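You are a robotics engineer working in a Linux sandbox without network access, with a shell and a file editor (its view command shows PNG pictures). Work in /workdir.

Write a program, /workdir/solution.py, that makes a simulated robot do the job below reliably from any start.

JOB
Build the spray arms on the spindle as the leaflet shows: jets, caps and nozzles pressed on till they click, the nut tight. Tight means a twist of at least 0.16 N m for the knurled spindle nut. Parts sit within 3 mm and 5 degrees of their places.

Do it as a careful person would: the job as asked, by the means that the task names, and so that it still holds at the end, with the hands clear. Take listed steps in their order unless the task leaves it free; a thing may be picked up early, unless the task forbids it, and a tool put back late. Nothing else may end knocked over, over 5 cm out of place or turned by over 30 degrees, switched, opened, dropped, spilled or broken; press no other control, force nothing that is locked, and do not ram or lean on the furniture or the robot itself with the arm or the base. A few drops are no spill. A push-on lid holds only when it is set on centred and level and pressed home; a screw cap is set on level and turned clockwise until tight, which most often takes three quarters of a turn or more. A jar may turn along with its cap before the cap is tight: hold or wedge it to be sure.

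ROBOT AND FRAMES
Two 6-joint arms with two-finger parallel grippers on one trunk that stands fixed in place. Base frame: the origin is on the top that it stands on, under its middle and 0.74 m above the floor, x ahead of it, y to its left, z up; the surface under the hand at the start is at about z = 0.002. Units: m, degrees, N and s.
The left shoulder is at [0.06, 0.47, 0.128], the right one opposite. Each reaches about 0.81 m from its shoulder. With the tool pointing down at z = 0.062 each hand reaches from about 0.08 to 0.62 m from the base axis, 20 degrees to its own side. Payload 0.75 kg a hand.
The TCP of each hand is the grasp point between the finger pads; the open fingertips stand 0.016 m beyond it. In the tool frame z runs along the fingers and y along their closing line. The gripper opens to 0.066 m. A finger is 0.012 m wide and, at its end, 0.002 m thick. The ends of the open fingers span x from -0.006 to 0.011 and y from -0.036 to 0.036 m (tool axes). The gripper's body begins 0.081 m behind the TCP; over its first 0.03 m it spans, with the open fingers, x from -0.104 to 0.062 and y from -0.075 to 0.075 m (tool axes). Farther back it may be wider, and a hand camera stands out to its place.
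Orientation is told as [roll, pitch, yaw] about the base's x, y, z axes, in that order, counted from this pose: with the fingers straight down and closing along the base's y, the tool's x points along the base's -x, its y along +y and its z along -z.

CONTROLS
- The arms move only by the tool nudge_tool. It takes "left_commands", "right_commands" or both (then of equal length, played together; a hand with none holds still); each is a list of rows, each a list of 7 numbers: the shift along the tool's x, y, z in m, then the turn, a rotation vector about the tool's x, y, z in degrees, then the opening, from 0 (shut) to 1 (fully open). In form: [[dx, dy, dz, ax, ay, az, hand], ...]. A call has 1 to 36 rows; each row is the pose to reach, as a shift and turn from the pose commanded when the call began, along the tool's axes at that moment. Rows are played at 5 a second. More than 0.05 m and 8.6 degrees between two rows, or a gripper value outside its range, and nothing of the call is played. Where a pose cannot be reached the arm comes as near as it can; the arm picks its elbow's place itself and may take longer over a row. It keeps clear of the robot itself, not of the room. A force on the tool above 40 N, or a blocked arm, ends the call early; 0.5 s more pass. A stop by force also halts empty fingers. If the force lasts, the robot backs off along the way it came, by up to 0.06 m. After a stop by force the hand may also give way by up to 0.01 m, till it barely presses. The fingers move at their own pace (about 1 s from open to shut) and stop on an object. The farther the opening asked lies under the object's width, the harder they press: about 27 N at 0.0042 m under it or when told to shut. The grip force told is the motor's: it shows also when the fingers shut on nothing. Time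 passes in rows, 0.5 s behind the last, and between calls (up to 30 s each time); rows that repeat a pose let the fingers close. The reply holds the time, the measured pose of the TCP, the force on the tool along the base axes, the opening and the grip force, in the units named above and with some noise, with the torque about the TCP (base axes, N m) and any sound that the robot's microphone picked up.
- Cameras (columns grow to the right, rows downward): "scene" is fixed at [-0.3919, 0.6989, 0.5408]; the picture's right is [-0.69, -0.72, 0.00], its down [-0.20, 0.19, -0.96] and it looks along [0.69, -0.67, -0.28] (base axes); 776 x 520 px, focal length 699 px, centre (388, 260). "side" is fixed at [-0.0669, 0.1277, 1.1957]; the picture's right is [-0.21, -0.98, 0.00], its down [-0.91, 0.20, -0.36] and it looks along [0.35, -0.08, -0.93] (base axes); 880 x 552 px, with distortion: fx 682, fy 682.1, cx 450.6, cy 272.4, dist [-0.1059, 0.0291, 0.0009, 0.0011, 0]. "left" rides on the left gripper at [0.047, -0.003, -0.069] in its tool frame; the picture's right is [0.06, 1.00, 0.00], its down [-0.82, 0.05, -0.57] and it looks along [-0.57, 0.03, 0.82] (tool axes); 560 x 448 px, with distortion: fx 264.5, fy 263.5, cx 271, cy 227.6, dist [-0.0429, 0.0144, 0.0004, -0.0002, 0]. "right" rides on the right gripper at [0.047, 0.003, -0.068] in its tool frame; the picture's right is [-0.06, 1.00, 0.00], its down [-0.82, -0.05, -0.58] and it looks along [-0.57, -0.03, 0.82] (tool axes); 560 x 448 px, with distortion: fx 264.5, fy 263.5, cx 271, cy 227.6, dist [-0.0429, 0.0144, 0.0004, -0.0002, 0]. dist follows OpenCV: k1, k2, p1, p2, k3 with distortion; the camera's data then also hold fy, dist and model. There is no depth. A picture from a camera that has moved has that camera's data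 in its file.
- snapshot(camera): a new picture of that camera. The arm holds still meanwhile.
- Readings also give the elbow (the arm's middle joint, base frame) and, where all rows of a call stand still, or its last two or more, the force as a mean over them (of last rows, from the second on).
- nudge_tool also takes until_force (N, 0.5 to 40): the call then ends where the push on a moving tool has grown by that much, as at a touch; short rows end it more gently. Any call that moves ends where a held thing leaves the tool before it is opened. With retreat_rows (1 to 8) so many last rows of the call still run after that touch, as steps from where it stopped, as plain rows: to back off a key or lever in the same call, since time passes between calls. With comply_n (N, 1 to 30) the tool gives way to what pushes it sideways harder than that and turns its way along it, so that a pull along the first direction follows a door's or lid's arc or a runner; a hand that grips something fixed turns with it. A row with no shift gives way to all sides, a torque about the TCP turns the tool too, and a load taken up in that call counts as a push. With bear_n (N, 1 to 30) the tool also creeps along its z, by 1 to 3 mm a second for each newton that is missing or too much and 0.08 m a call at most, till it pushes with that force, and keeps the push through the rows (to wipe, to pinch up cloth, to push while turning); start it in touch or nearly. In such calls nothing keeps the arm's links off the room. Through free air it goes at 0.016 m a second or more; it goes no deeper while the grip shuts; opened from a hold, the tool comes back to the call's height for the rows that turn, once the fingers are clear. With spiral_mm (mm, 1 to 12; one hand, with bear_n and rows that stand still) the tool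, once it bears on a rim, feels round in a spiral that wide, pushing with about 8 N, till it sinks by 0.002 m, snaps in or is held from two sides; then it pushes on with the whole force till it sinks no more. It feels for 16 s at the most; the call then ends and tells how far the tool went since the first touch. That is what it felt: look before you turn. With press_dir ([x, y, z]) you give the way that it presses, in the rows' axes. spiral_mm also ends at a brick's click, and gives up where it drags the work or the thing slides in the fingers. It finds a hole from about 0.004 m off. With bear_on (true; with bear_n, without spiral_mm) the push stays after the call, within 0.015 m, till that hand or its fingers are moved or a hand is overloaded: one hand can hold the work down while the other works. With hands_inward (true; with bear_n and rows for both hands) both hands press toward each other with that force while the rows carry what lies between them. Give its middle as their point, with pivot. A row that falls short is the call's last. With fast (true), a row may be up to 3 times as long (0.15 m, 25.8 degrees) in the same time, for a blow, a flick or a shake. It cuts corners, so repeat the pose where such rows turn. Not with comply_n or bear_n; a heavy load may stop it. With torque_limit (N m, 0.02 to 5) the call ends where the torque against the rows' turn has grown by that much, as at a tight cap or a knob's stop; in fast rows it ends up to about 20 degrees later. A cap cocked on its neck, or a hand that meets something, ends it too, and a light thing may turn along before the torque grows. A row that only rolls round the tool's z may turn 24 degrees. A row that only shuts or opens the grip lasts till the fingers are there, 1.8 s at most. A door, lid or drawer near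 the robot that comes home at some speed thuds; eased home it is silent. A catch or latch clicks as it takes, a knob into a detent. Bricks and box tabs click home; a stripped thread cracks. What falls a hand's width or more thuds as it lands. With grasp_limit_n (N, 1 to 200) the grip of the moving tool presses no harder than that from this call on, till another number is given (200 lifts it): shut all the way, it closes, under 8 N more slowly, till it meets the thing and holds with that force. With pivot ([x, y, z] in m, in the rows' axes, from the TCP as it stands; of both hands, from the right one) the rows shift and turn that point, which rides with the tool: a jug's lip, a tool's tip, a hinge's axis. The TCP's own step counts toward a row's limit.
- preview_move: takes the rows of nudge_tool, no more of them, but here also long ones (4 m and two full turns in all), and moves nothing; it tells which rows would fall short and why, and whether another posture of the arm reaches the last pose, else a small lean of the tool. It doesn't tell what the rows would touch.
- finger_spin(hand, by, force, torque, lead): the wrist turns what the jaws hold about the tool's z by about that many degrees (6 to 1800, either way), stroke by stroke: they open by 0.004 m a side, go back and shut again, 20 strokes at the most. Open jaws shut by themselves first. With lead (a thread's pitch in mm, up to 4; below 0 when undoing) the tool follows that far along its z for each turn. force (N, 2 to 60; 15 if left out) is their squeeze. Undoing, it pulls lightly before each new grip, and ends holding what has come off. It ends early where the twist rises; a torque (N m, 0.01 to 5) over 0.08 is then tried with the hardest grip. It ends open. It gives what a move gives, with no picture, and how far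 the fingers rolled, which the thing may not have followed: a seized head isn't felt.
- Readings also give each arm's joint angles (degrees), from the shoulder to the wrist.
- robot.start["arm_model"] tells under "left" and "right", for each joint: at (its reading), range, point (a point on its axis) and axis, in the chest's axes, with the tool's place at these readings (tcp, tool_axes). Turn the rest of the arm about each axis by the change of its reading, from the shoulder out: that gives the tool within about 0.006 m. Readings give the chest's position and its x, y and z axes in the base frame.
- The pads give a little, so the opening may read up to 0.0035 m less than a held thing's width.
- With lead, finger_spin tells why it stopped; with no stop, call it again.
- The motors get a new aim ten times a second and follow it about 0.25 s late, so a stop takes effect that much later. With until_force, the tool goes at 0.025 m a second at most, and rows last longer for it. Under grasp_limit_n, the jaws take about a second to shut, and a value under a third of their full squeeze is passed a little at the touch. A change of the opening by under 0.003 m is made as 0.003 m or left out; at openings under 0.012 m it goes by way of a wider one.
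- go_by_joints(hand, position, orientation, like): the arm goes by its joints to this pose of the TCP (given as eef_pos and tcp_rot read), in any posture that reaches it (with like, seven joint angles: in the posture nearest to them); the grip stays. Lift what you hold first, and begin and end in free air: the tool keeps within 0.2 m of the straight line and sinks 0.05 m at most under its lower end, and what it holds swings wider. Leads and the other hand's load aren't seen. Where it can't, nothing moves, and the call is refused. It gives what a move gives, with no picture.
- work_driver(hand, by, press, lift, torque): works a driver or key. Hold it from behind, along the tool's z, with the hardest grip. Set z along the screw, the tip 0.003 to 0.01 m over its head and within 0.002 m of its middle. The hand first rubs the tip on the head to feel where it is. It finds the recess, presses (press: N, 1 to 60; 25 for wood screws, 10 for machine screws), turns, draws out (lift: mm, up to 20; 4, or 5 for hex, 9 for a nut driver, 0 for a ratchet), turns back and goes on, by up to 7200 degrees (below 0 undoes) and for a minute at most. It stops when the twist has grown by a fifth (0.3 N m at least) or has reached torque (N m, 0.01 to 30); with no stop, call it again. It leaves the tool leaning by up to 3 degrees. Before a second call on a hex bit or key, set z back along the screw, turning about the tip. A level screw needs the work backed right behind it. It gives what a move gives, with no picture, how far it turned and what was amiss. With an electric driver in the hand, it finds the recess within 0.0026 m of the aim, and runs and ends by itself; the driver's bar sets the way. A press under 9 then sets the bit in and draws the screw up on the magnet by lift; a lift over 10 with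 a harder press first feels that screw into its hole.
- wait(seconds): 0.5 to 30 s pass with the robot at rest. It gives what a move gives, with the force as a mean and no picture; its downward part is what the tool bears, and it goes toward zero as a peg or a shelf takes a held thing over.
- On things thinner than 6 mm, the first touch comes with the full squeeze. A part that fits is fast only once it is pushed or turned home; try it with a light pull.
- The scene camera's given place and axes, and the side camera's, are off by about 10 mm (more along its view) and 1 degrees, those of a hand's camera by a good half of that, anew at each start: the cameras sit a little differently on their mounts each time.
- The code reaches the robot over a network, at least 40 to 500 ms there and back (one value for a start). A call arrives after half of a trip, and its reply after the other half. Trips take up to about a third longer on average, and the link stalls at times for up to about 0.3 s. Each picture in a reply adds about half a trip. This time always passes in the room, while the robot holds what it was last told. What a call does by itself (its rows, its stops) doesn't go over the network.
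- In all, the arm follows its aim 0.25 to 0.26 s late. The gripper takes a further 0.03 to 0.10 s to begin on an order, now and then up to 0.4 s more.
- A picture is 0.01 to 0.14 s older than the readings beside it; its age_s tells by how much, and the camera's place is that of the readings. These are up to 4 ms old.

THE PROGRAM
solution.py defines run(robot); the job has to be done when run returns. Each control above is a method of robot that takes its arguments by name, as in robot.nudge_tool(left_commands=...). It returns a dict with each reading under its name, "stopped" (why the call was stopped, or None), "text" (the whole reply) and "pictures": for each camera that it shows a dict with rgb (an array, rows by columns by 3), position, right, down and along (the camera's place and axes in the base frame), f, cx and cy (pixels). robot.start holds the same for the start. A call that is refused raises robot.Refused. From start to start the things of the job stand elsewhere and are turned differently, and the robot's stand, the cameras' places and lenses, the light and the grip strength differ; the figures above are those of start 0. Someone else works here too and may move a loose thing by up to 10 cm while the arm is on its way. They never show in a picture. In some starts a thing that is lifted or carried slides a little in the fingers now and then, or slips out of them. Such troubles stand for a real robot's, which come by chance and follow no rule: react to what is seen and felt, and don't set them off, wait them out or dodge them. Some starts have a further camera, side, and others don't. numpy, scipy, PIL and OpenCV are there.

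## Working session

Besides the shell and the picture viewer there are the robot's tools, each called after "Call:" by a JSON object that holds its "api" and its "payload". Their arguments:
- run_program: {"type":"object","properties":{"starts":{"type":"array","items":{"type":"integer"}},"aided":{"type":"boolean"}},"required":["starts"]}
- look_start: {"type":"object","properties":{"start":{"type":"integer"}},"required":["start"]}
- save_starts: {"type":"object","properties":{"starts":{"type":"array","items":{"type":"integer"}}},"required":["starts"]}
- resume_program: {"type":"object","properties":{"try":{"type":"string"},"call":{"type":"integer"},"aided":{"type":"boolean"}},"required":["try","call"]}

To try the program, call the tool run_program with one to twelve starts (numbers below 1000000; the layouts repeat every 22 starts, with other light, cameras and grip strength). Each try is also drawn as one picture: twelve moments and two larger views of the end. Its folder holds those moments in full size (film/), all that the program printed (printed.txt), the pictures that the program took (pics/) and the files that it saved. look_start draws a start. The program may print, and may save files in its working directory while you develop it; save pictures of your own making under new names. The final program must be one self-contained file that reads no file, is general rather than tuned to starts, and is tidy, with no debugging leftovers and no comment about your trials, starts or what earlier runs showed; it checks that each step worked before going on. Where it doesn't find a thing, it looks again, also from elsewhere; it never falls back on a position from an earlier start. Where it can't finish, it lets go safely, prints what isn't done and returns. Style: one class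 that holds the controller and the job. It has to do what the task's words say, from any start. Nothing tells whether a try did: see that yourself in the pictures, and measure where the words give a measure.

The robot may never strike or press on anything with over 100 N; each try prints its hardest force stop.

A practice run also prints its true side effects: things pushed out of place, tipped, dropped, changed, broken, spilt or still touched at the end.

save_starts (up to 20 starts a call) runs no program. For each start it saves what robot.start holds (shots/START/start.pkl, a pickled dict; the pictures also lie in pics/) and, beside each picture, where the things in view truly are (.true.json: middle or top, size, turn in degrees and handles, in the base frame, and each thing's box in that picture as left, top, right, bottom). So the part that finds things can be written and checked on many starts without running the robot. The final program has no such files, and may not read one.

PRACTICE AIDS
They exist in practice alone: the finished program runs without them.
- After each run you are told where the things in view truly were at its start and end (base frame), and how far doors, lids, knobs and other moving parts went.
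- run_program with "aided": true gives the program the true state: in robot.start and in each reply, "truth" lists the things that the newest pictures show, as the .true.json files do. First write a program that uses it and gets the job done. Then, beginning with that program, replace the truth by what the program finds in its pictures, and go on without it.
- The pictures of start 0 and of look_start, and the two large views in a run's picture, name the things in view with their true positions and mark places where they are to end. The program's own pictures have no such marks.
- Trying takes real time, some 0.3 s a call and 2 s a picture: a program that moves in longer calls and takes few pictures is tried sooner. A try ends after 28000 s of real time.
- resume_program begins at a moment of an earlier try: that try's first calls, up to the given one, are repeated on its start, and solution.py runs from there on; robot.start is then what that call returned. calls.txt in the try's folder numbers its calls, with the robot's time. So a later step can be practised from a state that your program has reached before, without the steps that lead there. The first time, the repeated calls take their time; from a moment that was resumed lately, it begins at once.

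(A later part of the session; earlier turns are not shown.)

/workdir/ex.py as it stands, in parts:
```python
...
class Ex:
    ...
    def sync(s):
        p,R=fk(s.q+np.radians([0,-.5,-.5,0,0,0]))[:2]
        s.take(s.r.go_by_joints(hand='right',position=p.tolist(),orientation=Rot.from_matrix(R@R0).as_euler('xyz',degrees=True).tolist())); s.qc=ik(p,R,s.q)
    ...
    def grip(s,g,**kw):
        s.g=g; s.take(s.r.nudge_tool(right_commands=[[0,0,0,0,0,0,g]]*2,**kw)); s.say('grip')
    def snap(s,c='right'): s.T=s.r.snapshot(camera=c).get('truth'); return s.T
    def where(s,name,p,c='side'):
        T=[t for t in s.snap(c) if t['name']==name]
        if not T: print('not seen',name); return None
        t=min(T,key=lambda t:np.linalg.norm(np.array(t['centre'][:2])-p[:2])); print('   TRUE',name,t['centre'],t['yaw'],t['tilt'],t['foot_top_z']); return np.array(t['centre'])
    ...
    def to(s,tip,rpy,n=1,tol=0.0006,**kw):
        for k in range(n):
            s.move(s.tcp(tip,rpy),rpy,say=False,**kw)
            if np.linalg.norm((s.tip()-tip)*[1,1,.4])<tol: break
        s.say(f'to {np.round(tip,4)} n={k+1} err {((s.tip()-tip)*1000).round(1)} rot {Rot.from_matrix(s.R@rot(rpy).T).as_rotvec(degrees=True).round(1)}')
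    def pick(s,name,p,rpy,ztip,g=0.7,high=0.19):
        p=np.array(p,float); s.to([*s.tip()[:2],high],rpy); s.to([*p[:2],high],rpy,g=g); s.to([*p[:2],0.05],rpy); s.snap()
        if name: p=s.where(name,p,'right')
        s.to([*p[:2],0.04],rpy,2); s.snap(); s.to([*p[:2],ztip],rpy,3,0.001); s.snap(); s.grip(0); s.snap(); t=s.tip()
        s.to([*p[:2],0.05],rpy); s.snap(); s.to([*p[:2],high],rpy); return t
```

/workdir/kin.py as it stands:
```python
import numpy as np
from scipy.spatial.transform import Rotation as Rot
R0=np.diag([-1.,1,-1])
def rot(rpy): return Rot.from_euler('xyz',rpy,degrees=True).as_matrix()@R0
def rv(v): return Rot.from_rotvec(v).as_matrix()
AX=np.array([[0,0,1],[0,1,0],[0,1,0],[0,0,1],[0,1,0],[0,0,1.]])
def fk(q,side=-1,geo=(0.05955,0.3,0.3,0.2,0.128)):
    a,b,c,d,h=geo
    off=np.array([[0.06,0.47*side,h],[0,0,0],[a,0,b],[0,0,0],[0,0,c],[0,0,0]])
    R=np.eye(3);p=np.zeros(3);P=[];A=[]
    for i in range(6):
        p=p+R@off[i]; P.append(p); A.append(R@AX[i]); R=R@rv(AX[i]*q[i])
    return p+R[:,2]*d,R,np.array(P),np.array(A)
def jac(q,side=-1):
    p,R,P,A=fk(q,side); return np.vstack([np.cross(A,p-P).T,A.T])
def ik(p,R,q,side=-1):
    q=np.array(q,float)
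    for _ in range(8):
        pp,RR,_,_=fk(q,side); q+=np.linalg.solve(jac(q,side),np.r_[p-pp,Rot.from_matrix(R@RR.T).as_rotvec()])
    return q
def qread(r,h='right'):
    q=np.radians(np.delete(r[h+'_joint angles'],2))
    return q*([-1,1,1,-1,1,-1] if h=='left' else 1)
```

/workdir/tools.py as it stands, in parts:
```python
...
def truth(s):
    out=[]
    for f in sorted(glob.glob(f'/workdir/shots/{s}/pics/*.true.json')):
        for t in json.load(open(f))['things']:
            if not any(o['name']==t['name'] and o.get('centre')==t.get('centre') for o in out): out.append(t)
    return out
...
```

```bash
cd /workdir; cat tools.py devlog.py cal0.py src/vis.py dimfit.py ba.py
```

```text
import numpy as np, cv2, pickle, json, glob
from PIL import Image
def load(s): return pickle.load(open(f'/workdir/shots/{s}/start.pkl','rb'))
def truth(s):
    out=[]
    for f in sorted(glob.glob(f'/workdir/shots/{s}/pics/*.true.json')):
        for t in json.load(open(f))['things']:
            if not any(o['name']==t['name'] and o.get('centre')==t.get('centre') for o in out): out.append(t)
    return out
def crop(src,box,scale,dst):
    im=Image.open(src).convert('RGB').crop(box)
    im=im.resize((int(im.width*scale),int(im.height*scale)),Image.LANCZOS); im.save(dst)
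def sheet(files,cols,dst,scale=1.0,labels=None):
    ims=[cv2.imread(f) if isinstance(f,str) else f for f in files]
    ims=[cv2.resize(i,None,fx=scale,fy=scale,interpolation=cv2.INTER_AREA if scale<1 else cv2.INTER_CUBIC) for i in ims]
    h=max(i.shape[0] for i in ims); w=max(i.shape[1] for i in ims)
    rows=(len(ims)+cols-1)//cols
    S=np.zeros((rows*h,cols*w,3),np.uint8)
    for k,i in enumerate(ims):
        r,c=divmod(k,cols); S[r*h:r*h+i.shape[0],c*w:c*w+i.shape[1]]=i
        if labels: cv2.putText(S,str(labels[k]),(c*w+4,r*h+16),cv2.FONT_HERSHEY_SIMPLEX,0.55,(0,255,255),2)
    cv2.imwrite(dst,S)
def readlog(run):
    out=[]
    with open(f'/workdir/runs/{run}/log.pkl','rb') as f:
        while True:
            try: out.append(pickle.load(f))
            except Exception: break
    return out
def rgb(p): return cv2.imdecode(np.frombuffer(p['png'],np.uint8),1)[:,:,::-1].copy()
import pickle
class Logged:
    """wraps robot, logs all calls"""
    def __init__(s,robot):
        s.r=robot; s.start=robot.start; s.Refused=robot.Refused; s.f=open('log.pkl','wb'); s.n=0
        s._put('start',{},robot.start)
    def _put(s,name,kw,r):
        r={k:v for k,v in r.items()}
        if r.get('pictures'):
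            import cv2
            P={}
            for c,p in r['pictures'].items():
                P[c]={k:v for k,v in p.items() if k!='rgb'}
                P[c]['png']=cv2.imencode('.png',p['rgb'][:,:,::-1],[cv2.IMWRITE_PNG_COMPRESSION,1])[1].tobytes()
            r['pictures']=P
        pickle.dump((s.n,name,kw,r),s.f); s.f.flush(); s.n+=1
    def __getattr__(s,name):
        fn=getattr(s.r,name)
        def call(**kw):
            try: r=fn(**kw)
            except s.Refused as e:
                s._put(name,kw,{'refused':str(e)}); raise
            s._put(name,kw,r); return r
        return call
from ba import *
from kin import *
x=np.array([0.349,-0.149,0.416,-0.948,-0.81,-1.48,7.646,-1.82,-3.281,-0.197,0.136,0.367,0.025,0.025,-0.001,1.287,1.422,2.2])
Rm=Rot.from_rotvec([-26.752,-28.661,90.225],degrees=True).as_matrix(); tm=np.array([47.646,2.767,-67.492])/1000
def grav(q):
    p,R,P,A=fk(q); tau=np.zeros(6)
    for j,c,m in ((1,(P[1]+P[2])/2,0.8),(2,(P[2]+P[4])/2,0.75),(5,P[4]+R[:,2]*0.08,0.7)):
        for i in range(j+1): tau[i]+=A[i]@np.cross(c-P[i],[0,0,-9.8*m])
    return tau
def calframes(run):
    L,F=frames(run)
    for f in F:
        R=camR(f['p'])@Rm.T; p=f['p']['position']-R@tm; q=ik(p,R,qread(f['rd'])); g=grav(q); f['q']=q.copy()
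        q=q+np.radians(x[:6]); q[[1,2,4]]+=np.radians(x[12:15])*g[[1,2,4]]
        p,R,_,_=fk(q); f['R']=R@rv(np.radians(x[9:12]))@Rm; f['t']=p+R@(tm+x[6:9]/1000)+x[15:18]/1000; f['tp']=p+x[15:18]/1000; f['tR']=R
    return F
def zoom(f,box,s):
    x0,y0,x1,y1=box; im=cv2.resize(f['img'][y0:y1,x0:x1,::-1],None,fx=s,fy=s,interpolation=cv2.INTER_CUBIC).copy()
    for u in range((x0//20+1)*20,x1,20): cv2.putText(im,str(u),(int((u-x0+.5)*s)-10,12),0,0.4,(0,255,255)); cv2.line(im,(int((u-x0+.5)*s),14),(int((u-x0+.5)*s),22),(0,255,255))
    for u in range((y0//20+1)*20,y1,20): cv2.putText(im,str(u),(0,int((u-y0+.5)*s)+4),0,0.4,(0,255,255)); cv2.line(im,(26,int((u-y0+.5)*s)),(34,int((u-y0+.5)*s)),(0,255,255))
    return im
def ortho(f,o,u,v,w,h,res):
    a,b=np.meshgrid(np.arange(-w,w,res),np.arange(-h,h,res)); P=np.array(o)+a[...,None]*np.array(u)+b[...,None]*np.array(v)
    uv,z=proj(f,P.reshape(-1,3)); uv=uv.reshape(*a.shape,2).astype(np.float32)
    return cv2.remap(f['img'][:,:,::-1].copy(),uv[...,0],uv[...,1],cv2.INTER_CUBIC)
def grid(im,w,h,res,step=0.01,o=(0,0)):
    im=im.copy()
    for k in range(-int(w/step),int(w/step)+1):
        x=int(round((k*step+w)/res)); cv2.line(im,(x,0),(x,8),(0,255,255)); cv2.putText(im,'%d'%round(k*step*1000+o[0]),(x-10,20),0,0.35,(0,255,255))
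    for k in range(-int(h/step),int(h/step)+1):
        y=int(round((k*step+h)/res)); cv2.line(im,(0,y),(8,y),(0,255,255)); cv2.putText(im,'%d'%round(k*step*1000+o[1]),(10,y+4),0,0.35,(0,255,255))
    return im
import cv2
import numpy as np
from types import SimpleNamespace
from scipy.spatial.transform import Rotation

MM = 0.001


def turn(vector):
    """Rotation matrix of a rotation vector (rad)."""
    return cv2.Rodrigues(np.asarray(vector, float))[0]


def pose(position=(0, 0, 0), rotation=None):
    """4 x 4 pose."""
    result = np.eye(4)
    result[:3, 3] = position
    if rotation is not None:
        result[:3, :3] = rotation
    return result


def carry(frame, points):
    """Points given in a frame, told in that frame's parent."""
    return np.asarray(points) @ frame[:3, :3].T + frame[:3, 3]


def project(view, points):
    """Pixels of points, and whether each lies in the picture."""
    local = (points - view.camera[:3, 3]) @ view.camera[:3, :3]
    x, y = local[..., 0] / np.maximum(local[..., 2], 1e-3), local[..., 1] / np.maximum(local[..., 2], 1e-3)
    k1, k2, p1, p2, k3 = view.dist
    r2 = np.minimum(x * x + y * y, 4.0)
    gain = 1 + r2 * (k1 + r2 * (k2 + r2 * k3))
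    u = view.lens[0, 0] * (x * gain + 2 * p1 * x * y + p2 * (r2 + 2 * x * x)) + view.lens[0, 2]
    v = view.lens[1, 1] * (y * gain + 2 * p2 * x * y + p1 * (r2 + 2 * y * y)) + view.lens[1, 2]
    rows, columns = view.lab.shape[:2]
    return np.stack([u, v], -1), (local[..., 2] > 0.01) & (u > 3) & (u < columns - 4) & (v > 3) & (v < rows - 4)


def sample(image, pixels):
    """Bilinear samples of an image at a 2-D array of pixels."""
    return cv2.remap(image, pixels.astype(np.float32), None, cv2.INTER_LINEAR, borderMode=cv2.BORDER_REPLICATE)


def cone(z0, z1, r0, r1=None, x=0.0, y=0.0, rims=(True, True)):
    """Upright truncated cone, sizes in mm."""
    return SimpleNamespace(round=True, x=x * MM, y=y * MM, z0=z0 * MM, z1=z1 * MM, a=r0 * MM,
                           b=(r0 if r1 is None else r1) * MM, rims=rims)


def circle(z, r, x=0.0, y=0.0):
    """Mouth of a bore, sizes in mm."""
    return cone(z, z, r, x=x, y=y, rims=(False, True))


def box(z0, z1, half_x, half_y, x=0.0, y=0.0, rims=(True, True)):
    """Upright box, sizes in mm."""
    return SimpleNamespace(round=False, x=x * MM, y=y * MM, z0=z0 * MM, z1=z1 * MM, a=half_x * MM, b=half_y * MM, rims=rims)


def hidden(shape, points, eye, margin=-0.15 * MM):
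    """Whether a shape, grown by a margin, stands between the points and the eye (all in its frame)."""
    rays = eye - points
    rays = np.where(np.abs(rays) < 1e-9, 1e-9, rays)
    result = np.zeros(len(points), bool)
    for solid in shape:
        if solid.z1 - solid.z0 < 0.5 * MM:
            continue
        start = points - [solid.x, solid.y, 0]
        ends = (np.array([[solid.z0 - margin], [solid.z1 + margin]]) - start[:, 2]) / rays[:, 2]
        near, far = np.maximum(ends.min(0), 0), np.minimum(ends.max(0), 1)
        if solid.round:
            slope = (solid.b - solid.a) / (solid.z1 - solid.z0)
            radius, growth = solid.a + margin + slope * (start[:, 2] - solid.z0), slope * rays[:, 2]
            a = rays[:, 0] ** 2 + rays[:, 1] ** 2 - growth ** 2
            b = start[:, 0] * rays[:, 0] + start[:, 1] * rays[:, 1] - radius * growth
            c = start[:, 0] ** 2 + start[:, 1] ** 2 - radius ** 2
            steps = np.array([near, far, np.clip(-b / np.maximum(a, 1e-12), near, far)])
            result |= (near < far) & ((a * steps ** 2 + 2 * b * steps + c).min(0) < 0)
        else:
            for axis, half in enumerate((solid.a + margin, solid.b + margin)):
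                ends = (np.array([[-half], [half]]) - start[:, axis]) / rays[:, axis]
                near, far = np.maximum(near, ends.min(0)), np.minimum(far, ends.max(0))
            result |= near < far
    return result


def outline(shape, eye, step):
    """Points and tangents of a shape's edges as seen from the eye (all in its frame)."""
    points, tangents = [], []

    def line(start, end):
        start, span = np.array(start), np.subtract(end, start)
        length = np.linalg.norm(span)
        count = int(np.clip(length / step, 1, 40))
        points.append(start + span * ((np.arange(count) + 0.5) / count)[:, None])
        tangents.append(np.tile(span / length, (count, 1)))

    for solid in shape:
        centre = np.array([solid.x, solid.y, 0])
        if solid.round:
            for wanted, z, radius in zip(solid.rims, (solid.z0, solid.z1), (solid.a, solid.b)):
                if wanted:
                    angle = np.linspace(0, 2 * np.pi, int(np.clip(2 * np.pi * radius / step, 10, 48)), endpoint=False)
                    points.append(centre + np.stack([radius * np.cos(angle), radius * np.sin(angle), 0 * angle + z], 1))
                    tangents.append(np.stack([-np.sin(angle), np.cos(angle), 0 * angle], 1))
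            if solid.z1 - solid.z0 > 1.5 * MM:
                x, y, z = eye - centre
                cosine = (solid.a + (solid.b - solid.a) * (z - solid.z0) / (solid.z1 - solid.z0)) / max(np.hypot(x, y), 1e-6)
                for sign in (-1, 1) if abs(cosine) < 0.95 else ():
                    angle = np.arctan2(y, x) + sign * np.arccos(cosine)
                    out = np.array([np.cos(angle), np.sin(angle), 0])
                    line(centre + solid.a * out + [0, 0, solid.z0], centre + solid.b * out + [0, 0, solid.z1])
        else:
            corners = centre + np.array([[1, 1, 0], [-1, 1, 0], [-1, -1, 0], [1, -1, 0]]) * [solid.a, solid.b, 0]
            for k in range(4):
                for wanted, z in zip(solid.rims, (solid.z0, solid.z1)):
                    if wanted:
                        line(corners[k - 1] + [0, 0, z], corners[k] + [0, 0, z])
                if solid.z1 - solid.z0 > 20 * MM:
                    line(corners[k] + [0, 0, solid.z0], corners[k] + [0, 0, solid.z1])
    points, tangents = np.vstack(points), np.vstack(tangents)
    keep = ~hidden(shape, points, eye)
    return points[keep], tangents[keep]


def edge_points(view, shape, place, covers=()):
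    """The edge points of a placed shape that a view can show: points (in the shape's frame), pixels and normals."""
    eye = carry(np.linalg.inv(place), view.camera[:3, 3])
    points, tangents = outline(shape, eye, 3 * np.linalg.norm(eye) / view.lens[0, 0])
    world = carry(place, points)
    pixels, keep = project(view, world)
    along = project(view, carry(place, points + 0.2 * MM * tangents))[0] - pixels
    normals = along[:, ::-1] * [1, -1] / (np.linalg.norm(along, axis=1, keepdims=True) + 1e-9)
    for cover, where in covers:
        back = np.linalg.inv(where)
        keep &= ~hidden(cover, carry(back, world), carry(back, view.camera[:3, 3]), 0.4 * MM)
    if view.fingers is not None and keep.any():
        keep &= sample(view.fingers, pixels[None])[0] == 0
    return points[keep], pixels[keep], normals[keep]


def find_edges(view, pixels, normals, reach, tint=1.0):
    """Distance along each normal to the likeliest edge within reach (px), and that edge's strength."""
    steps = np.arange(-reach - 1.5, reach + 1.51, 0.5)
    line = pixels[:, None] + steps[:, None] * normals[:, None]
    side = normals[:, None, ::-1] * [1, -1]
    colour = (sample(view.lab, line) + sample(view.lab, line + side) + sample(view.lab, line - side)) / 3
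    slope = np.linalg.norm((colour[:, 3:] - colour[:, :-3]) * np.float32([1, tint, tint]), axis=2)
    steps = (steps[3:] + steps[:-3]) / 2
    left, middle, right = slope[:, :-2], slope[:, 1:-1], slope[:, 2:]
    score = np.sqrt(middle) * ((middle >= left) & (middle > right)) * np.exp(-0.5 * (steps[1:-1] / reach) ** 2)
    rows, best = np.arange(len(pixels)), score.argmax(1)
    left, middle, right = left[rows, best], middle[rows, best], right[rows, best]
    shift = 0.25 * (right - left) / np.maximum(2 * middle - left - right, 1e-6)
    return steps[1:-1][best] + np.clip(shift, -0.25, 0.25), middle * (score[rows, best] > 0)
from cal0 import *
import sys; sys.path.insert(0,'/workdir/src')
from vis import *
def mkview(f):
    lab=cv2.cvtColor(f['img'].astype(np.float32)/255,cv2.COLOR_RGB2Lab)
    dark=(cv2.blur(f['img'].max(2),(3,3))<70).astype(np.uint8); n,l=cv2.connectedComponents(dark); m=np.isin(l,[k for k in set(l[-1,:40])|set(l[-1,-40:]) if k]).astype(np.uint8)
    return SimpleNamespace(camera=pose(f['t'],f['R']),lens=Kof(f['p']),dist=np.array(f['p']['dist']),lab=lab,fingers=cv2.dilate(m,np.ones((7,7)))*255,img=f['img'],n=f['n'])
def dimfit(fn,x0,views,names,reaches=(4,3,2,1.5,1.5),tint=1.0,covers=()):
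    # fn(x)->(shape,pose); point-to-line matching through re-sampled outlines
    x=np.array(x0,float)
    for reach in reaches:
        obs=[]; sh,pl=fn(x)
        for v in views:
            P,uv,nn=edge_points(v,sh,pl,covers)
            if len(P)<5: continue
            d,s=find_edges(v,uv,nn,reach,tint); J=[]
            for k in range(len(x)):
                y=x.copy(); y[k]+=0.002; sh2,pl2=fn(y)
                eye=carry(np.linalg.inv(pl),v.camera[:3,3]); P2,_=outline(sh2,carry(np.linalg.inv(pl2),v.camera[:3,3]),3*np.linalg.norm(eye)/v.lens[0,0])
                from scipy.spatial import cKDTree
                dd,ii=cKDTree(P2).query(P); j=((project(v,carry(pl2,P2[ii]))[0]-uv)*nn).sum(1)/0.002; j[dd>2e-5]=0; J.append(j)
            obs.append((np.array(J).T,d,np.clip(s/10,0,1)*(s>2)))
        J,d,w=[np.concatenate(a) for a in zip(*obs)]; dx=np.zeros(len(x))
        for it in range(8):
            W=w/(1+((d-J@dx)/(reach/4))**2); H=J.T@(J*W[:,None])+np.eye(len(x))*0.3; dx=np.linalg.solve(H,J.T@(W*d))
        x+=dx
    print({n:round(float(a),2) for n,a in zip(names.split(),x)},'inl',round(((abs(d-J@dx)<.7)&(w>0)).mean(),2),len(d))
    return x
def overlay(v,items,box=None,s=4):
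    im=cv2.resize(v.img[:,:,::-1],None,fx=s,fy=s,interpolation=cv2.INTER_CUBIC).copy(); U=[]
    for sh,pl in items:
        P,uv,nn=edge_points(v,sh,pl); U.append(uv)
        for u in uv: cv2.circle(im,tuple(((u+.5)*s).astype(int)),1,(255,0,255),-1)
    U=np.vstack(U); a=np.maximum(U.min(0)-8,0); b=U.max(0)+8
    return im[int(a[1]*s):int(b[1]*s),int(a[0]*s):int(b[0]*s)]
def at(x,y,z,yaw=0): return pose(np.array([x,y,z])/1000,turn([0,0,np.radians(yaw)]))
from tools import *
from scipy.spatial.transform import Rotation as Rot
import scipy.sparse as sp, scipy.sparse.linalg as spl
np.set_printoptions(precision=3,suppress=True,linewidth=200)
def Kof(p): return np.array([[p['f'],0,p['cx']],[0,p.get('fy',p['f']),p['cy']],[0,0,1]])
def und(p,uv): return cv2.undistortPoints(np.asarray(uv,np.float64).reshape(-1,1,2),Kof(p),np.array(p.get('dist',[0.]*5),float)).reshape(-1,2)
def camR(p): 
    R=np.array([p['right'],p['down'],p['along']]).T; u,s,v=np.linalg.svd(R); return u@v
def frames(run,cam='right'):
    L=readlog(run); out=[]; last=L[0][3]
    for n,name,kw,r in L:
        if 'clock' in r: last=r
        if r.get('pictures') and cam in r['pictures']:
            p=r['pictures'][cam]; out.append(dict(n=n,p=p,rd=last,img=rgb(p),R=camR(p),t=np.array(p['position'])))
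    return L,out
def tri(F,obs):
    A=np.zeros((3,3));b=np.zeros(3)
    for i,x in obs:
        d=F[i]['R']@np.r_[x,1]; d/=np.linalg.norm(d); M=np.eye(3)-np.outer(d,d); A+=M; b+=M@F[i]['t']
    return np.linalg.solve(A+1e-9*np.eye(3),b),np.linalg.eigvalsh(A)[0]
def build(F,cam='right'):
    sift=cv2.SIFT_create(1500,contrastThreshold=0.02)
    for f in F:
        g=cv2.cvtColor(f['img'],cv2.COLOR_RGB2GRAY)
        dark=(cv2.blur(f['img'].max(2),(5,5))<75).astype(np.uint8); dark=cv2.morphologyEx(dark,cv2.MORPH_OPEN,np.ones((11,11)))
        m=255*(1-cv2.dilate(dark,np.ones((21,21))))
        k,d=sift.detectAndCompute(g,m); f['x']=und(f['p'],[a.pt for a in k]); f['d']=d; f['sz']=np.array([a.size for a in k])
    par={}
    def find(a):
        while par.setdefault(a,a)!=a: par[a]=par[par[a]]; a=par[a]
        return a
    bf=cv2.BFMatcher()
    for i in range(len(F)):
        for j in range(i+1,len(F)):
            if i>42 and j>i+2: continue
            mm=[a for a,b in bf.knnMatch(F[i]['d'],F[j]['d'],k=2) if a.distance<0.7*b.distance and F[i]['sz'][a.queryIdx]<9]
            if len(mm)<12: continue
            a=np.array([m.queryIdx for m in mm]); b=np.array([m.trainIdx for m in mm])
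            E,inl=cv2.findEssentialMat(F[i]['x'][a],F[j]['x'][b],np.eye(3),cv2.RANSAC,0.999,0.6/264)
            if inl is None or inl.sum()<12: continue
            for u,v in zip(a[inl[:,0]>0],b[inl[:,0]>0]): par[find((i,u))]=find((j,v))
    T={}
    for a in list(par): T.setdefault(find(a),[]).append(a)
    tr=[]
    for t in T.values():
        ii=[i for i,_ in t]
        if len(set(ii))<len(ii):
            t=[a for a in t if ii.count(a[0])==1]
        if len(t)<3: continue
        obs=[(i,F[i]['x'][u]) for i,u in t]; X,c=tri(F,obs)
        if c>0.02 and -1<X[2]<0.5: tr.append([X,obs])
    return tr
def solve(F,tr,iters=25,scales=(20,5,2,1,0.5)):
    ci=np.array([i for X,o in tr for i,_ in o]); pi=np.array([k for k,(X,o) in enumerate(tr) for _ in o]); xs=np.array([x for X,o in tr for _,x in o])
    X=np.array([t[0] for t in tr]); R=np.array([f['R'] for f in F]); t=np.array([f['t'] for f in F]); nc=len(F); t0=t.copy()
    for sc in scales:
      for it in range(iters//len(scales)+1):
        Y=np.einsum('nji,nj->ni',R[ci],X[pi]-t[ci]); z=np.maximum(Y[:,2],0.02); r=(Y[:,:2]/z[:,None]-xs)*264
        e=np.linalg.norm(r,axis=1); w=1/np.sqrt(1+(e/sc)**2)
        D=np.zeros((len(z),2,3)); D[:,0,0]=D[:,1,1]=264/z; D[:,:,2]=-264*Y[:,:2]/z[:,None]**2; D*=w[:,None,None]
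        JX=np.einsum('nab,ncb->nac',D,R[ci]); S=np.zeros((len(z),3,3)); S[:,0,1]=-Y[:,2];S[:,0,2]=Y[:,1];S[:,1,0]=Y[:,2];S[:,1,2]=-Y[:,0];S[:,2,0]=-Y[:,1];S[:,2,1]=Y[:,0]
        J=np.concatenate([D@S,-JX,JX],2); cols=np.concatenate([ci[:,None]*6+np.arange(6),nc*6+pi[:,None]*3+np.arange(3)],1)
        Jm=sp.csr_matrix((J.ravel(),(np.repeat(np.arange(2*len(z)),9),np.repeat(cols,2,0).ravel())),shape=(2*len(z),nc*6+3*len(X)))
        H=(Jm.T@Jm).tocsc(); g=Jm.T@(r*w[:,None]).ravel()
        H=H+sp.diags(H.diagonal()*1e-6+1.0)
        d=-spl.spsolve(H,g); dc=d[:nc*6].reshape(-1,6)
        R=R@Rot.from_rotvec(dc[:,:3]).as_matrix(); t=t+dc[:,3:]; X=X+d[nc*6:].reshape(-1,3)
      print(sc,np.median(e),(e<1).mean(),len(e))
    for k,f in enumerate(F): f['R']=R[k]; f['t']=t[k]; f['cnt']=int(((ci==k)&(e<1)).sum())
    return X
def proj(f,X):
    Y=(np.atleast_2d(X)-f['t'])@f['R']; p=f['p']
    return cv2.projectPoints(Y.astype(float),np.zeros(3),np.zeros(3),Kof(p),np.array(p.get('dist',[0.]*5),float))[0].reshape(-1,2),Y[:,2]
def umeyama(A,B):
    a=A-A.mean(0);b=B-B.mean(0);u,s,v=np.linalg.svd(b.T@a);D=np.diag([1,1,np.linalg.det(u@v)]);R=u@D@v;c=(s*np.diag(D)).sum()/(a**2).sum();return c,R,B.mean(0)-c*R@A.mean(0)
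HUE={'wash jet':(100,120),'drive jet':(5,17),'flushing cap':(55,72),'rinse nozzle':(18,32),'thrust washer':(-8,4)}
def gauge(F,X,T):
    c,R,tt=umeyama(np.array([f['t'] for f in F if f['cnt']>80]),np.array([f['p']['position'] for f in F if f['cnt']>80]))
    def app(X,c,R,tt):
        for f in F: f['R']=R@f['R']; f['t']=c*R@f['t']+tt
        return c*X@R.T+tt
    X=app(X,c,R,tt); A=[];B=[]; rng=np.random.default_rng(0)
    for name,(lo,hi) in HUE.items():
        obs=[]
        for i,f in enumerate(F[:42]):
            if f['cnt']<60: continue
            h=cv2.cvtColor(f['img'],cv2.COLOR_RGB2HSV).astype(int); hh=np.where(h[...,0]>160,h[...,0]-180,h[...,0])
            m=((hh>=lo)&(hh<=hi)&(h[...,1]>100)&(h[...,2]>40)).astype(np.uint8)
            for c in cv2.findContours(m,cv2.RETR_EXTERNAL,cv2.CHAIN_APPROX_NONE)[0]:
                c=cv2.convexHull(c); M=cv2.moments(c); x,y,w,hh_=cv2.boundingRect(c)
                if M['m00']>70 and x>1 and y>1 and x+w<558: obs.append((i,und(f['p'],np.array([M['m10'],M['m01']])/M['m00'])[0]))
        Rs=np.array([F[i]['R'] for i,_ in obs]); ts=np.array([F[i]['t'] for i,_ in obs]); xs=np.array([x for _,x in obs])
        for t in T:
            if t['name']!=name: continue
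            best=[]
            for k in range(1500):
                a,b=rng.choice(len(obs),2); P,c=tri(F,[obs[a],obs[b]])
                if c<0.02 or np.linalg.norm(P-t['centre'])>0.035: continue
                Y=np.einsum('nji,nj->ni',Rs,P-ts); inl=np.where(np.linalg.norm(Y[:,:2]/Y[:,2:]-xs,axis=1)*264<1.5)[0]
                if len(inl)>len(best): best=inl
            if len(best)>=5: A.append(tri(F,[obs[k] for k in best])[0]); B.append(t['centre'])
    A=np.array(A);B=np.array(B); c,R,tt=umeyama(A,B); print('gauge',c,Rot.from_matrix(R).as_rotvec(degrees=True),tt,len(A)); print(((c*A@R.T+tt-B)*1000).round(1).tolist())
    return app(X,c,R,tt)
if __name__=='__main__':
    import sys
    run=sys.argv[1]; L,F=frames(run); import os
    if not os.path.exists(f'tmp/raw_{run}.pkl'):
        tr=build(F); print(len(tr)); X=solve(F,tr); pickle.dump((F,X,tr),open(f'tmp/raw_{run}.pkl','wb'))
    F,X,tr=pickle.load(open(f'tmp/raw_{run}.pkl','rb')); X=gauge(F,X,truth(int(run.split('start')[1])))
    for f in F:
        f.pop('d');f.pop('x')
    pickle.dump((F,X),open(f'tmp/ba_{run}.pkl','wb'))
    for f in F[:43]:
        R=camR(f['p']); print(f['n'],f['cnt'],np.array(f['rd']['right_eef_pos']),np.round(f['rd']['right_tcp_rot']),((f['t']-f['p']['position'])*1000).round(1),Rot.from_matrix(f['R']@R.T).as_rotvec(degrees=True).round(2))
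```

View /workdir/start0/pics/000_scene.png

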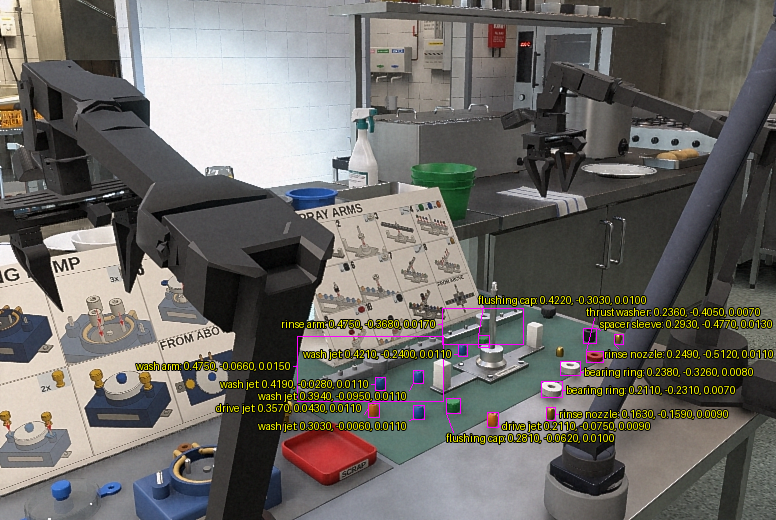

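View /workdir/start0/pics/000_side.png

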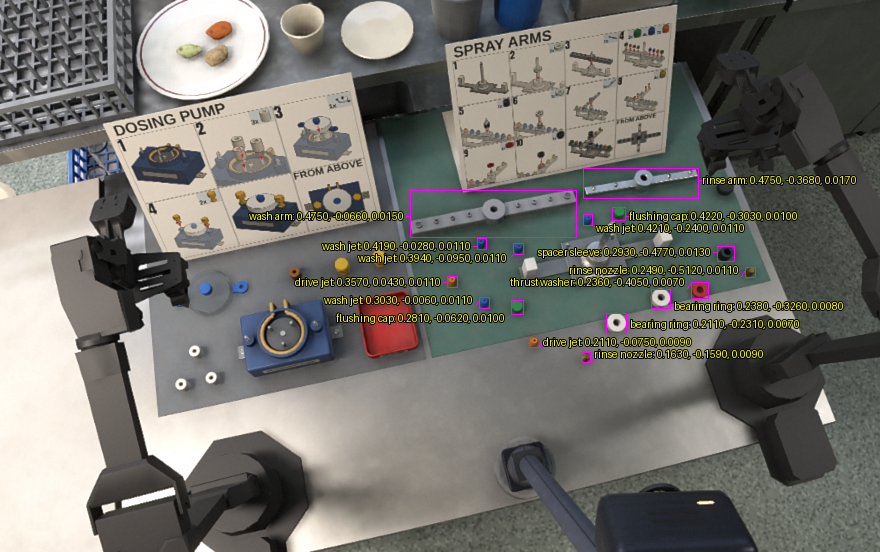

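```bash
cd /workdir; ls runs; python3 -c "
from tools import *
for t in truth(0): print(t)
"; cat runs/008*/calls.txt | tail -12 | cut -c1-200
```

```text
003_start0
004_start0
005_start0
006_start0
006_start5
007_start0
008_start0
{'name': 'bearing ring', 'centre': [0.211, -0.231, 0.007], 'size': [0.034, 0.032, 0.012], 'yaw': -126.0, 'tilt': 4, 'foot_top_z': [0.0, 0.015]}
{'name': 'wash arm', 'centre': [0.475, -0.066, 0.015], 'size': [0.324, 0.042, 0.026], 'yaw': -91.0, 'tilt': 0, 'foot_top_z': [0.002, 0.028], 'box': [-20, 164, 75, 195]}
{'name': 'spacer sleeve', 'centre': [0.293, -0.477, 0.013], 'size': [0.024, 0.023, 0.022], 'yaw': -52.0, 'tilt': 0, 'foot_top_z': [0.002, 0.024]}
{'name': 'bearing ring', 'centre': [0.238, -0.326, 0.008], 'size': [0.034, 0.032, 0.012], 'yaw': 7.0, 'tilt': 0, 'foot_top_z': [0.002, 0.014]}
{'name': 'rinse arm', 'centre': [0.475, -0.368, 0.017], 'size': [0.232, 0.034, 0.03], 'yaw': -92.0, 'tilt': 0, 'foot_top_z': [0.002, 0.032]}
{'name': 'thrust washer', 'centre': [0.236, -0.405, 0.007], 'size': [0.03, 0.029, 0.009], 'yaw': 174.0, 'tilt': 0, 'foot_top_z': [0.002, 0.011]}
{'name': 'drive jet', 'centre': [0.211, -0.075, 0.009], 'size': [0.017, 0.017, 0.018], 'yaw': 97.0, 'tilt': 0, 'foot_top_z': [0.0, 0.018]}
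{'name': 'wash jet', 'centre': [0.394, -0.095, 0.011], 'size': [0.017, 0.017, 0.018], 'yaw': 148.0, 'tilt': 0, 'foot_top_z': [0.002, 0.02]}
{'name': 'wash jet', 'centre': [0.303, -0.006, 0.011], 'size': [0.017, 0.017, 0.018], 'yaw': -33.0, 'tilt': 0, 'foot_top_z': [0.002, 0.02]}
{'name': 'wash jet', 'centre': [0.419, -0.028, 0.011], 'size': [0.017, 0.017, 0.018], 'yaw': 136.0, 'tilt': 0, 'foot_top_z': [0.002, 0.02], 'box': [-20, 143, -4, 155]}
{'name': 'wash jet', 'centre': [0.421, -0.24, 0.011], 'size': [0.017, 0.017, 0.018], 'yaw': 100.0, 'tilt': 0, 'foot_top_z': [0.002, 0.02]}
{'name': 'drive jet', 'centre': [0.357, 0.043, 0.011], 'size': [0.017, 0.017, 0.018], 'yaw': 156.0, 'tilt': 0, 'foot_top_z': [0.002, 0.02], 'box': [-4, 106, 17, 119]}
{'name': 'flushing cap', 'centre': [0.422, -0.303, 0.01], 'size': [0.022, 0.022, 0.016], 'yaw': -104.0, 'tilt': 0, 'foot_top_z': [0.002, 0.019]}
{'name': 'flushing cap', 'centre': [0.281, -0.062, 0.01], 'size': [0.022, 0.022, 0.016], 'yaw': -111.0, 'tilt': 0, 'foot_top_z': [0.002, 0.019]}
{'name': 'rinse nozzle', 'centre': [0.249, -0.512, 0.011], 'size': [0.014, 0.014, 0.017], 'yaw': -17.0, 'tilt': 0, 'foot_top_z': [0.002, 0.019]}
{'name': 'rinse nozzle', 'centre': [0.163, -0.159, 0.009], 'size': [0.014, 0.014, 0.017], 'yaw': 106.0, 'tilt': 0, 'foot_top_z': [0.0, 0.017]}
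66 61.5 s snapshot
67 62.8 s nudge_tool
68 63.0 s snapshot
69 63.4 s snapshot
70 65.1 s nudge_tool
71 65.4 s snapshot
72 65.7 s snapshot
73 67.5 s nudge_tool
74 67.8 s snapshot
75 69.5 s nudge_tool
76 69.7 s snapshot
77 70.0 s snapshot
```

```bash
cd /workdir; tail -8 runs/008*/printed.txt | cut -c1-220; cat > solution.py <<'EOF'
import sys,pickle; sys.path.insert(0,'/workdir')
from ex import *
def run(robot):
    e=Ex(robot); e.sync(); S=np.array([.343,-.2302,0]); A=[0,0,0]
    T=[t for t in e.snap('side') if t['name']=='wash arm'][0]; print(T)
    a=np.radians(T['yaw']); u=np.array([np.cos(a),np.sin(a),0]); u*=np.sign(u[1])
    for name,p,s in (('flushing cap',[.281,-.062],.1445),('drive jet',[.211,-.075],.112)):
        t=e.pick(name,p,A,0.008,0.6,high=0.12)
        P=S+u*s
        e.to(P+[0,0,.12],A); e.snap(); e.to(P+[0,0,.093],A,5); e.snap(); e.where(name,P,'right')
        for z in (.086,.082,.078,.074,.070,.066,.062):
            e.to(P+[0,0,z],A,v=0.004); e.snap(); e.where(name,P,'right')
            if 'heard' in e.rd['text']: break
        e.grip(0.6); e.snap(); e.to(P+[0,0,.12],A); e.where(name,P,'right'); e.where('wash arm',S)
EOF
```

```text
65 to [ 0.343 -0.23   0.175] n=3 err [-0.9 -0.1 -1.7] rot [-0.1  0.2  0. ] [-0.4, 0.5, -5.9] 0.0434 26.7 []
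67 to [ 0.343 -0.23   0.14 ] n=1 err [-0.   0.6 -1.2] rot [ 0.3 -0.1 -0.1] [3.0, 2.9, 4.3] 0.0434 26.9 []
   TRUE wash arm [0.342, -0.23, 0.133] -91.0 0 [0.12, 0.147]
70 to [ 0.343 -0.23   0.1  ] n=1 err [-0.2  0.6  0.4] rot [0.4 0.  0.1] [3.5, 3.2, 4.2] 0.0434 26.9 []
   TRUE wash arm [0.342, -0.23, 0.095] -91.0 0 [0.081, 0.108]
73 grip [-1.2, -1.3, -0.8] 0.0592 0.1 []
75 to [ 0.343 -0.23   0.19 ] n=1 err [-0.6 -0.4 -2.3] rot [0.2 0.1 0. ] [2.3, 0.5, -6.1] 0.0592 0.0 []
   TRUE wash arm [0.342, -0.23, 0.067] -91.0 0 [0.054, 0.08]
```

Call:
{"api": "resume_program", "payload": {"try": "008_start0", "call": 75, "aided": true}}

```text
start 0: the program crashed; ended at 76 s after 8 calls; force stops 2, the hardest at 60 N; side effects: none; picture: runs/009_start0/film.png
truly, at the start (base frame, m): bearing ring middle [0.211, -0.231, 0.007], turned -126.0 degrees; wash arm middle [0.475, -0.066, 0.015], turned -91.0 degrees; spacer sleeve middle [0.293, -0.477, 0.013], turned -52.0 degrees; bearing ring middle [0.238, -0.326, 0.008], turned 7.0 degrees; rinse arm middle [0.475, -0.368, 0.017], turned -92.0 degrees; thrust washer middle [0.236, -0.405, 0.007], turned 174.0 degrees; drive jet middle [0.211, -0.075, 0.009], turned 97.0 degrees; wash jet middle [0.394, -0.095, 0.011], turned 148.0 degrees; wash jet middle [0.303, -0.006, 0.011], turned -33.0 degrees; wash jet middle [0.419, -0.028, 0.011], turned 136.0 degrees; wash jet middle [0.421, -0.24, 0.011], turned 100.0 degrees; drive jet middle [0.357, 0.043, 0.011], turned 156.0 degrees; flushing cap middle [0.422, -0.303, 0.01], turned -104.0 degrees; flushing cap middle [0.281, -0.062, 0.01], turned -111.0 degrees; rinse nozzle middle [0.249, -0.512, 0.011], turned -17.0 degrees; rinse nozzle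 middle [0.163, -0.159, 0.009], turned 106.0 degrees
truly, at the end (base frame, m): bearing ring middle [0.211, -0.231, 0.007], turned -126.0 degrees; wash arm middle [0.342, -0.23, 0.067], turned -91.0 degrees; spacer sleeve middle [0.293, -0.477, 0.013], turned -52.0 degrees; bearing ring middle [0.342, -0.23, 0.048], turned 0.0 degrees; rinse arm middle [0.475, -0.368, 0.017], turned -92.0 degrees; thrust washer middle [0.236, -0.405, 0.007], turned 174.0 degrees; drive jet middle [0.211, -0.075, 0.009], turned 97.0 degrees; wash jet middle [0.394, -0.095, 0.011], turned 148.0 degrees; wash jet middle [0.303, -0.006, 0.011], turned -33.0 degrees; wash jet middle [0.419, -0.028, 0.011], turned 136.0 degrees; wash jet middle [0.421, -0.24, 0.011], turned 100.0 degrees; drive jet middle [0.357, 0.043, 0.011], turned 156.0 degrees; flushing cap middle [0.422, -0.303, 0.01], turned -104.0 degrees; flushing cap middle [0.281, -0.062, 0.01], turned -111.0 degrees; rinse nozzle middle [0.249, -0.512, 0.011], turned -17.0 degrees; rinse nozzle middle [0.163, -0.159, 0.009], turned 106.0 degrees
{'name': 'wash arm', 'centre': [0.342, -0.23, 0.067], 'size': [0.324, 0.042, 0.026], 'yaw': -91.0, 'tilt': 0, 'foot_top_z': [0.054, 0.08]}
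3 to [ 0.342 -0.231  0.12 ] n=1 err [ 0.5 -0.1 -0.9] rot [-0.   0.1  0.1] [1.2, 0.3, 4.4] 0.0592 0.0 []
4 to [ 0.281 -0.062  0.12 ] n=1 err [  56.7 -151.2   -4.3] rot [-4.7  1.8 -7. ] [-4.2, -3.9, -2.2] 0.0446 0.1 ['stops so far: 1, the hardest at 48 N', 'stopped in row 5 (right hand): the force on the tool passed its limit at 48 N (the readings are from after the']
5 to [ 0.281 -0.062  0.05 ] n=1 err [  60.5 -152.6   63. ] rot [-10.6   3.  -17.7] [5.3, 6.4, 4.8] 0.0463 2.1 ['stops so far: 2, the hardest at 60 N', 'stopped in row 3 (right hand): the force on the tool passed its limit at 60 N (the readings are from after the']
   TRUE flushing cap [0.281, -0.062, 0.01] -111.0 0 [0.002, 0.019]
Traceback (most recent call last):
  File "solution.py", line 8, in run
    t=e.pick(name,p,A,0.008,0.6,high=0.12)
  File "/workdir/ex.py", line 59, in pick
    s.to([*p[:2],0.04],rpy,2); s.snap(); s.to([*p[:2],ztip],rpy,3,0.001); s.snap(); s.grip(0); s.snap(); t=s.tip()
    ~~~~^^^^^^^^^^^^^^^^^^^^^
  File "/workdir/ex.py", line 53, in to
    s.move(s.tcp(tip,rpy),rpy,say=False,**kw)
    ~~~~~~^^^^^^^^^^^^^^^^^^^^^^^^^^^^^^^^^^^
  File "/workdir/ex.py", line 32, in move
    s.take(s.r.nudge_tool(right_commands=rows+[rows[-1]]*hold,**kw)); s.qc=q+e
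           ~~~~~~~~~~~~~~^^^^^^^^^^^^^^^^^^^^^^^^^^^^^^^^^^^^^^^^^^
  File "/workdir/devlog.py", line 20, in call
    try: r=fn(**kw)
           ~~^^^^^^
Refused: row 1 steps farther than a row can; nothing moved
```

```bash
cd /workdir; cat > solution.py <<'EOF'
import sys,pickle; sys.path.insert(0,'/workdir')
from ex import *
def run(robot):
    e=Ex(robot); e.sync(); S=np.array([.343,-.2302,0]); A=[0,0,0]
    a=np.radians(-91); u=np.array([np.cos(a),np.sin(a),0]); u*=np.sign(u[1])
    e.to([.281,-.062,.19],A)
    for name,p,s in (('flushing cap',[.281,-.062],.1445),('drive jet',[.211,-.075],.112)):
        t=e.pick(name,p,A,0.008,0.6,high=0.12)
        P=S+u*s
        e.to(P+[0,0,.12],A); e.snap(); e.to(P+[0,0,.093],A,5); e.snap(); e.where(name,P,'right')
        for z in (.086,.082,.078,.074,.070,.066,.062):
            e.to(P+[0,0,z],A,v=0.004); r=e.rd['text']; e.where(name,P,'right')
            if 'heard' in r: break
        e.grip(0.6); e.snap(); e.to(P+[0,0,.12],A); e.where(name,P,'right'); e.where('wash arm',S)
EOF
```

```text
(no output)
```

Call:
{"api": "resume_program", "payload": {"try": "008_start0", "call": 75, "aided": true}}

```text
start 0: the program crashed; ended at 109 s after 44 calls; force stops 1, the hardest at 40 N; side effects: spray wash arm is still touched; picture: runs/010_start0/film.png
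truly, at the start (base frame, m): bearing ring middle [0.211, -0.231, 0.007], turned -126.0 degrees; wash arm middle [0.475, -0.066, 0.015], turned -91.0 degrees; spacer sleeve middle [0.293, -0.477, 0.013], turned -52.0 degrees; bearing ring middle [0.238, -0.326, 0.008], turned 7.0 degrees; rinse arm middle [0.475, -0.368, 0.017], turned -92.0 degrees; thrust washer middle [0.236, -0.405, 0.007], turned 174.0 degrees; drive jet middle [0.211, -0.075, 0.009], turned 97.0 degrees; wash jet middle [0.394, -0.095, 0.011], turned 148.0 degrees; wash jet middle [0.303, -0.006, 0.011], turned -33.0 degrees; wash jet middle [0.419, -0.028, 0.011], turned 136.0 degrees; wash jet middle [0.421, -0.24, 0.011], turned 100.0 degrees; drive jet middle [0.357, 0.043, 0.011], turned 156.0 degrees; flushing cap middle [0.422, -0.303, 0.01], turned -104.0 degrees; flushing cap middle [0.281, -0.062, 0.01], turned -111.0 degrees; rinse nozzle middle [0.249, -0.512, 0.011], turned -17.0 degrees; rinse nozzle middle [0.163, -0.159, 0.009], turned 106.0 degrees
truly, at the end (base frame, m): bearing ring middle [0.211, -0.231, 0.007], turned -126.0 degrees; wash arm middle [0.342, -0.23, 0.067], turned -90.0 degrees; spacer sleeve middle [0.293, -0.477, 0.013], turned -52.0 degrees; bearing ring middle [0.342, -0.23, 0.048], turned 0.0 degrees; rinse arm middle [0.475, -0.368, 0.017], turned -92.0 degrees; thrust washer middle [0.236, -0.405, 0.007], turned 174.0 degrees; drive jet middle [0.211, -0.075, 0.009], turned 97.0 degrees; wash jet middle [0.394, -0.095, 0.011], turned 148.0 degrees; wash jet middle [0.303, -0.006, 0.011], turned -33.0 degrees; wash jet middle [0.419, -0.028, 0.011], turned 136.0 degrees; wash jet middle [0.421, -0.24, 0.011], turned 100.0 degrees; drive jet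 middle [0.357, 0.043, 0.011], turned 156.0 degrees; flushing cap middle [0.422, -0.303, 0.01], turned -104.0 degrees; flushing cap middle [0.345, -0.084, 0.083], turned -106.0 degrees; rinse nozzle middle [0.249, -0.512, 0.011], turned -17.0 degrees; rinse nozzle middle [0.163, -0.159, 0.009], turned 106.0 degrees
28 to [ 0.345 -0.086  0.086] n=1 err [-0.8 -0.2 -1.7] rot [-0.   0.2  0.1] [1.0, 1.0, 5.0] 0.0203 27.1 []
   TRUE flushing cap [0.345, -0.087, 0.088] -110.0 0 [0.079, 0.096]
30 to [ 0.345 -0.086  0.082] n=1 err [-0.4  0.2  1.6] rot [0.3 0.  0.1] [4.6, 6.0, 14.1] 0.0203 27.0 []
   TRUE flushing cap [0.346, -0.086, 0.087] -110.0 1 [0.079, 0.096]
32 to [ 0.345 -0.086  0.078] n=1 err [1.1 1.  4.6] rot [ 0.6 -0.3  0.1] [1.8, 2.5, 13.9] 0.0203 27.2 []
   TRUE flushing cap [0.347, -0.085, 0.087] -110.0 5 [0.077, 0.096]
34 to [ 0.345 -0.086  0.074] n=1 err [2.4 1.7 7.9] rot [ 0.8 -0.8  0.1] [4.1, 3.3, 16.5] 0.0203 26.5 []
   TRUE flushing cap [0.348, -0.085, 0.086] -109.0 9 [0.076, 0.096]
36 to [ 0.345 -0.086  0.07 ] n=1 err [ 2.7  2.5 10.2] rot [ 1.  -0.9 -0. ] [1.8, 2.2, 17.8] 0.0205 27.1 []
   TRUE flushing cap [0.348, -0.084, 0.085] -109.0 18 [0.073, 0.097]
38 to [ 0.345 -0.086  0.066] n=1 err [ 2.1  2.6 11.7] rot [ 1.1 -0.8  0.1] [2.2, 2.2, 19.4] 0.0205 26.7 []
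   TRUE flushing cap [0.347, -0.084, 0.083] -108.0 25 [0.07, 0.096]
40 to [ 0.345 -0.086  0.062] n=1 err [ 2.2  2.7 15.5] rot [ 1.3 -1.2  0.1] [-0.2, -0.2, 23.8] 0.0203 26.9 []
   TRUE flushing cap [0.348, -0.084, 0.083] -108.0 25 [0.07, 0.096]
42 grip [1.9, 3.5, -1.2] 0.0326 0.1 ['stops so far: 1, the hardest at 40 N', 'stopped in row 1 (right hand): the force on the tool passed its limit at 40 N (the readings are from after the']
Traceback (most recent call last):
  File "solution.py", line 14, in run
    e.grip(0.6); e.snap(); e.to(P+[0,0,.12],A); e.where(name,P,'right'); e.where('wash arm',S)
                           ~~~~^^^^^^^^^^^^^^^
  File "/workdir/ex.py", line 53, in to
    s.move(s.tcp(tip,rpy),rpy,say=False,**kw)
    ~~~~~~^^^^^^^^^^^^^^^^^^^^^^^^^^^^^^^^^^^
  File "/workdir/ex.py", line 32, in move
    s.take(s.r.nudge_tool(right_commands=rows+[rows[-1]]*hold,**kw)); s.qc=q+e
           ~~~~~~~~~~~~~~^^^^^^^^^^^^^^^^^^^^^^^^^^^^^^^^^^^^^^^^^^
  File "/workdir/devlog.py", line 20, in call
    try: r=fn(**kw)
           ~~^^^^^^
Refused: row 1 steps farther than a row can; nothing moved
```

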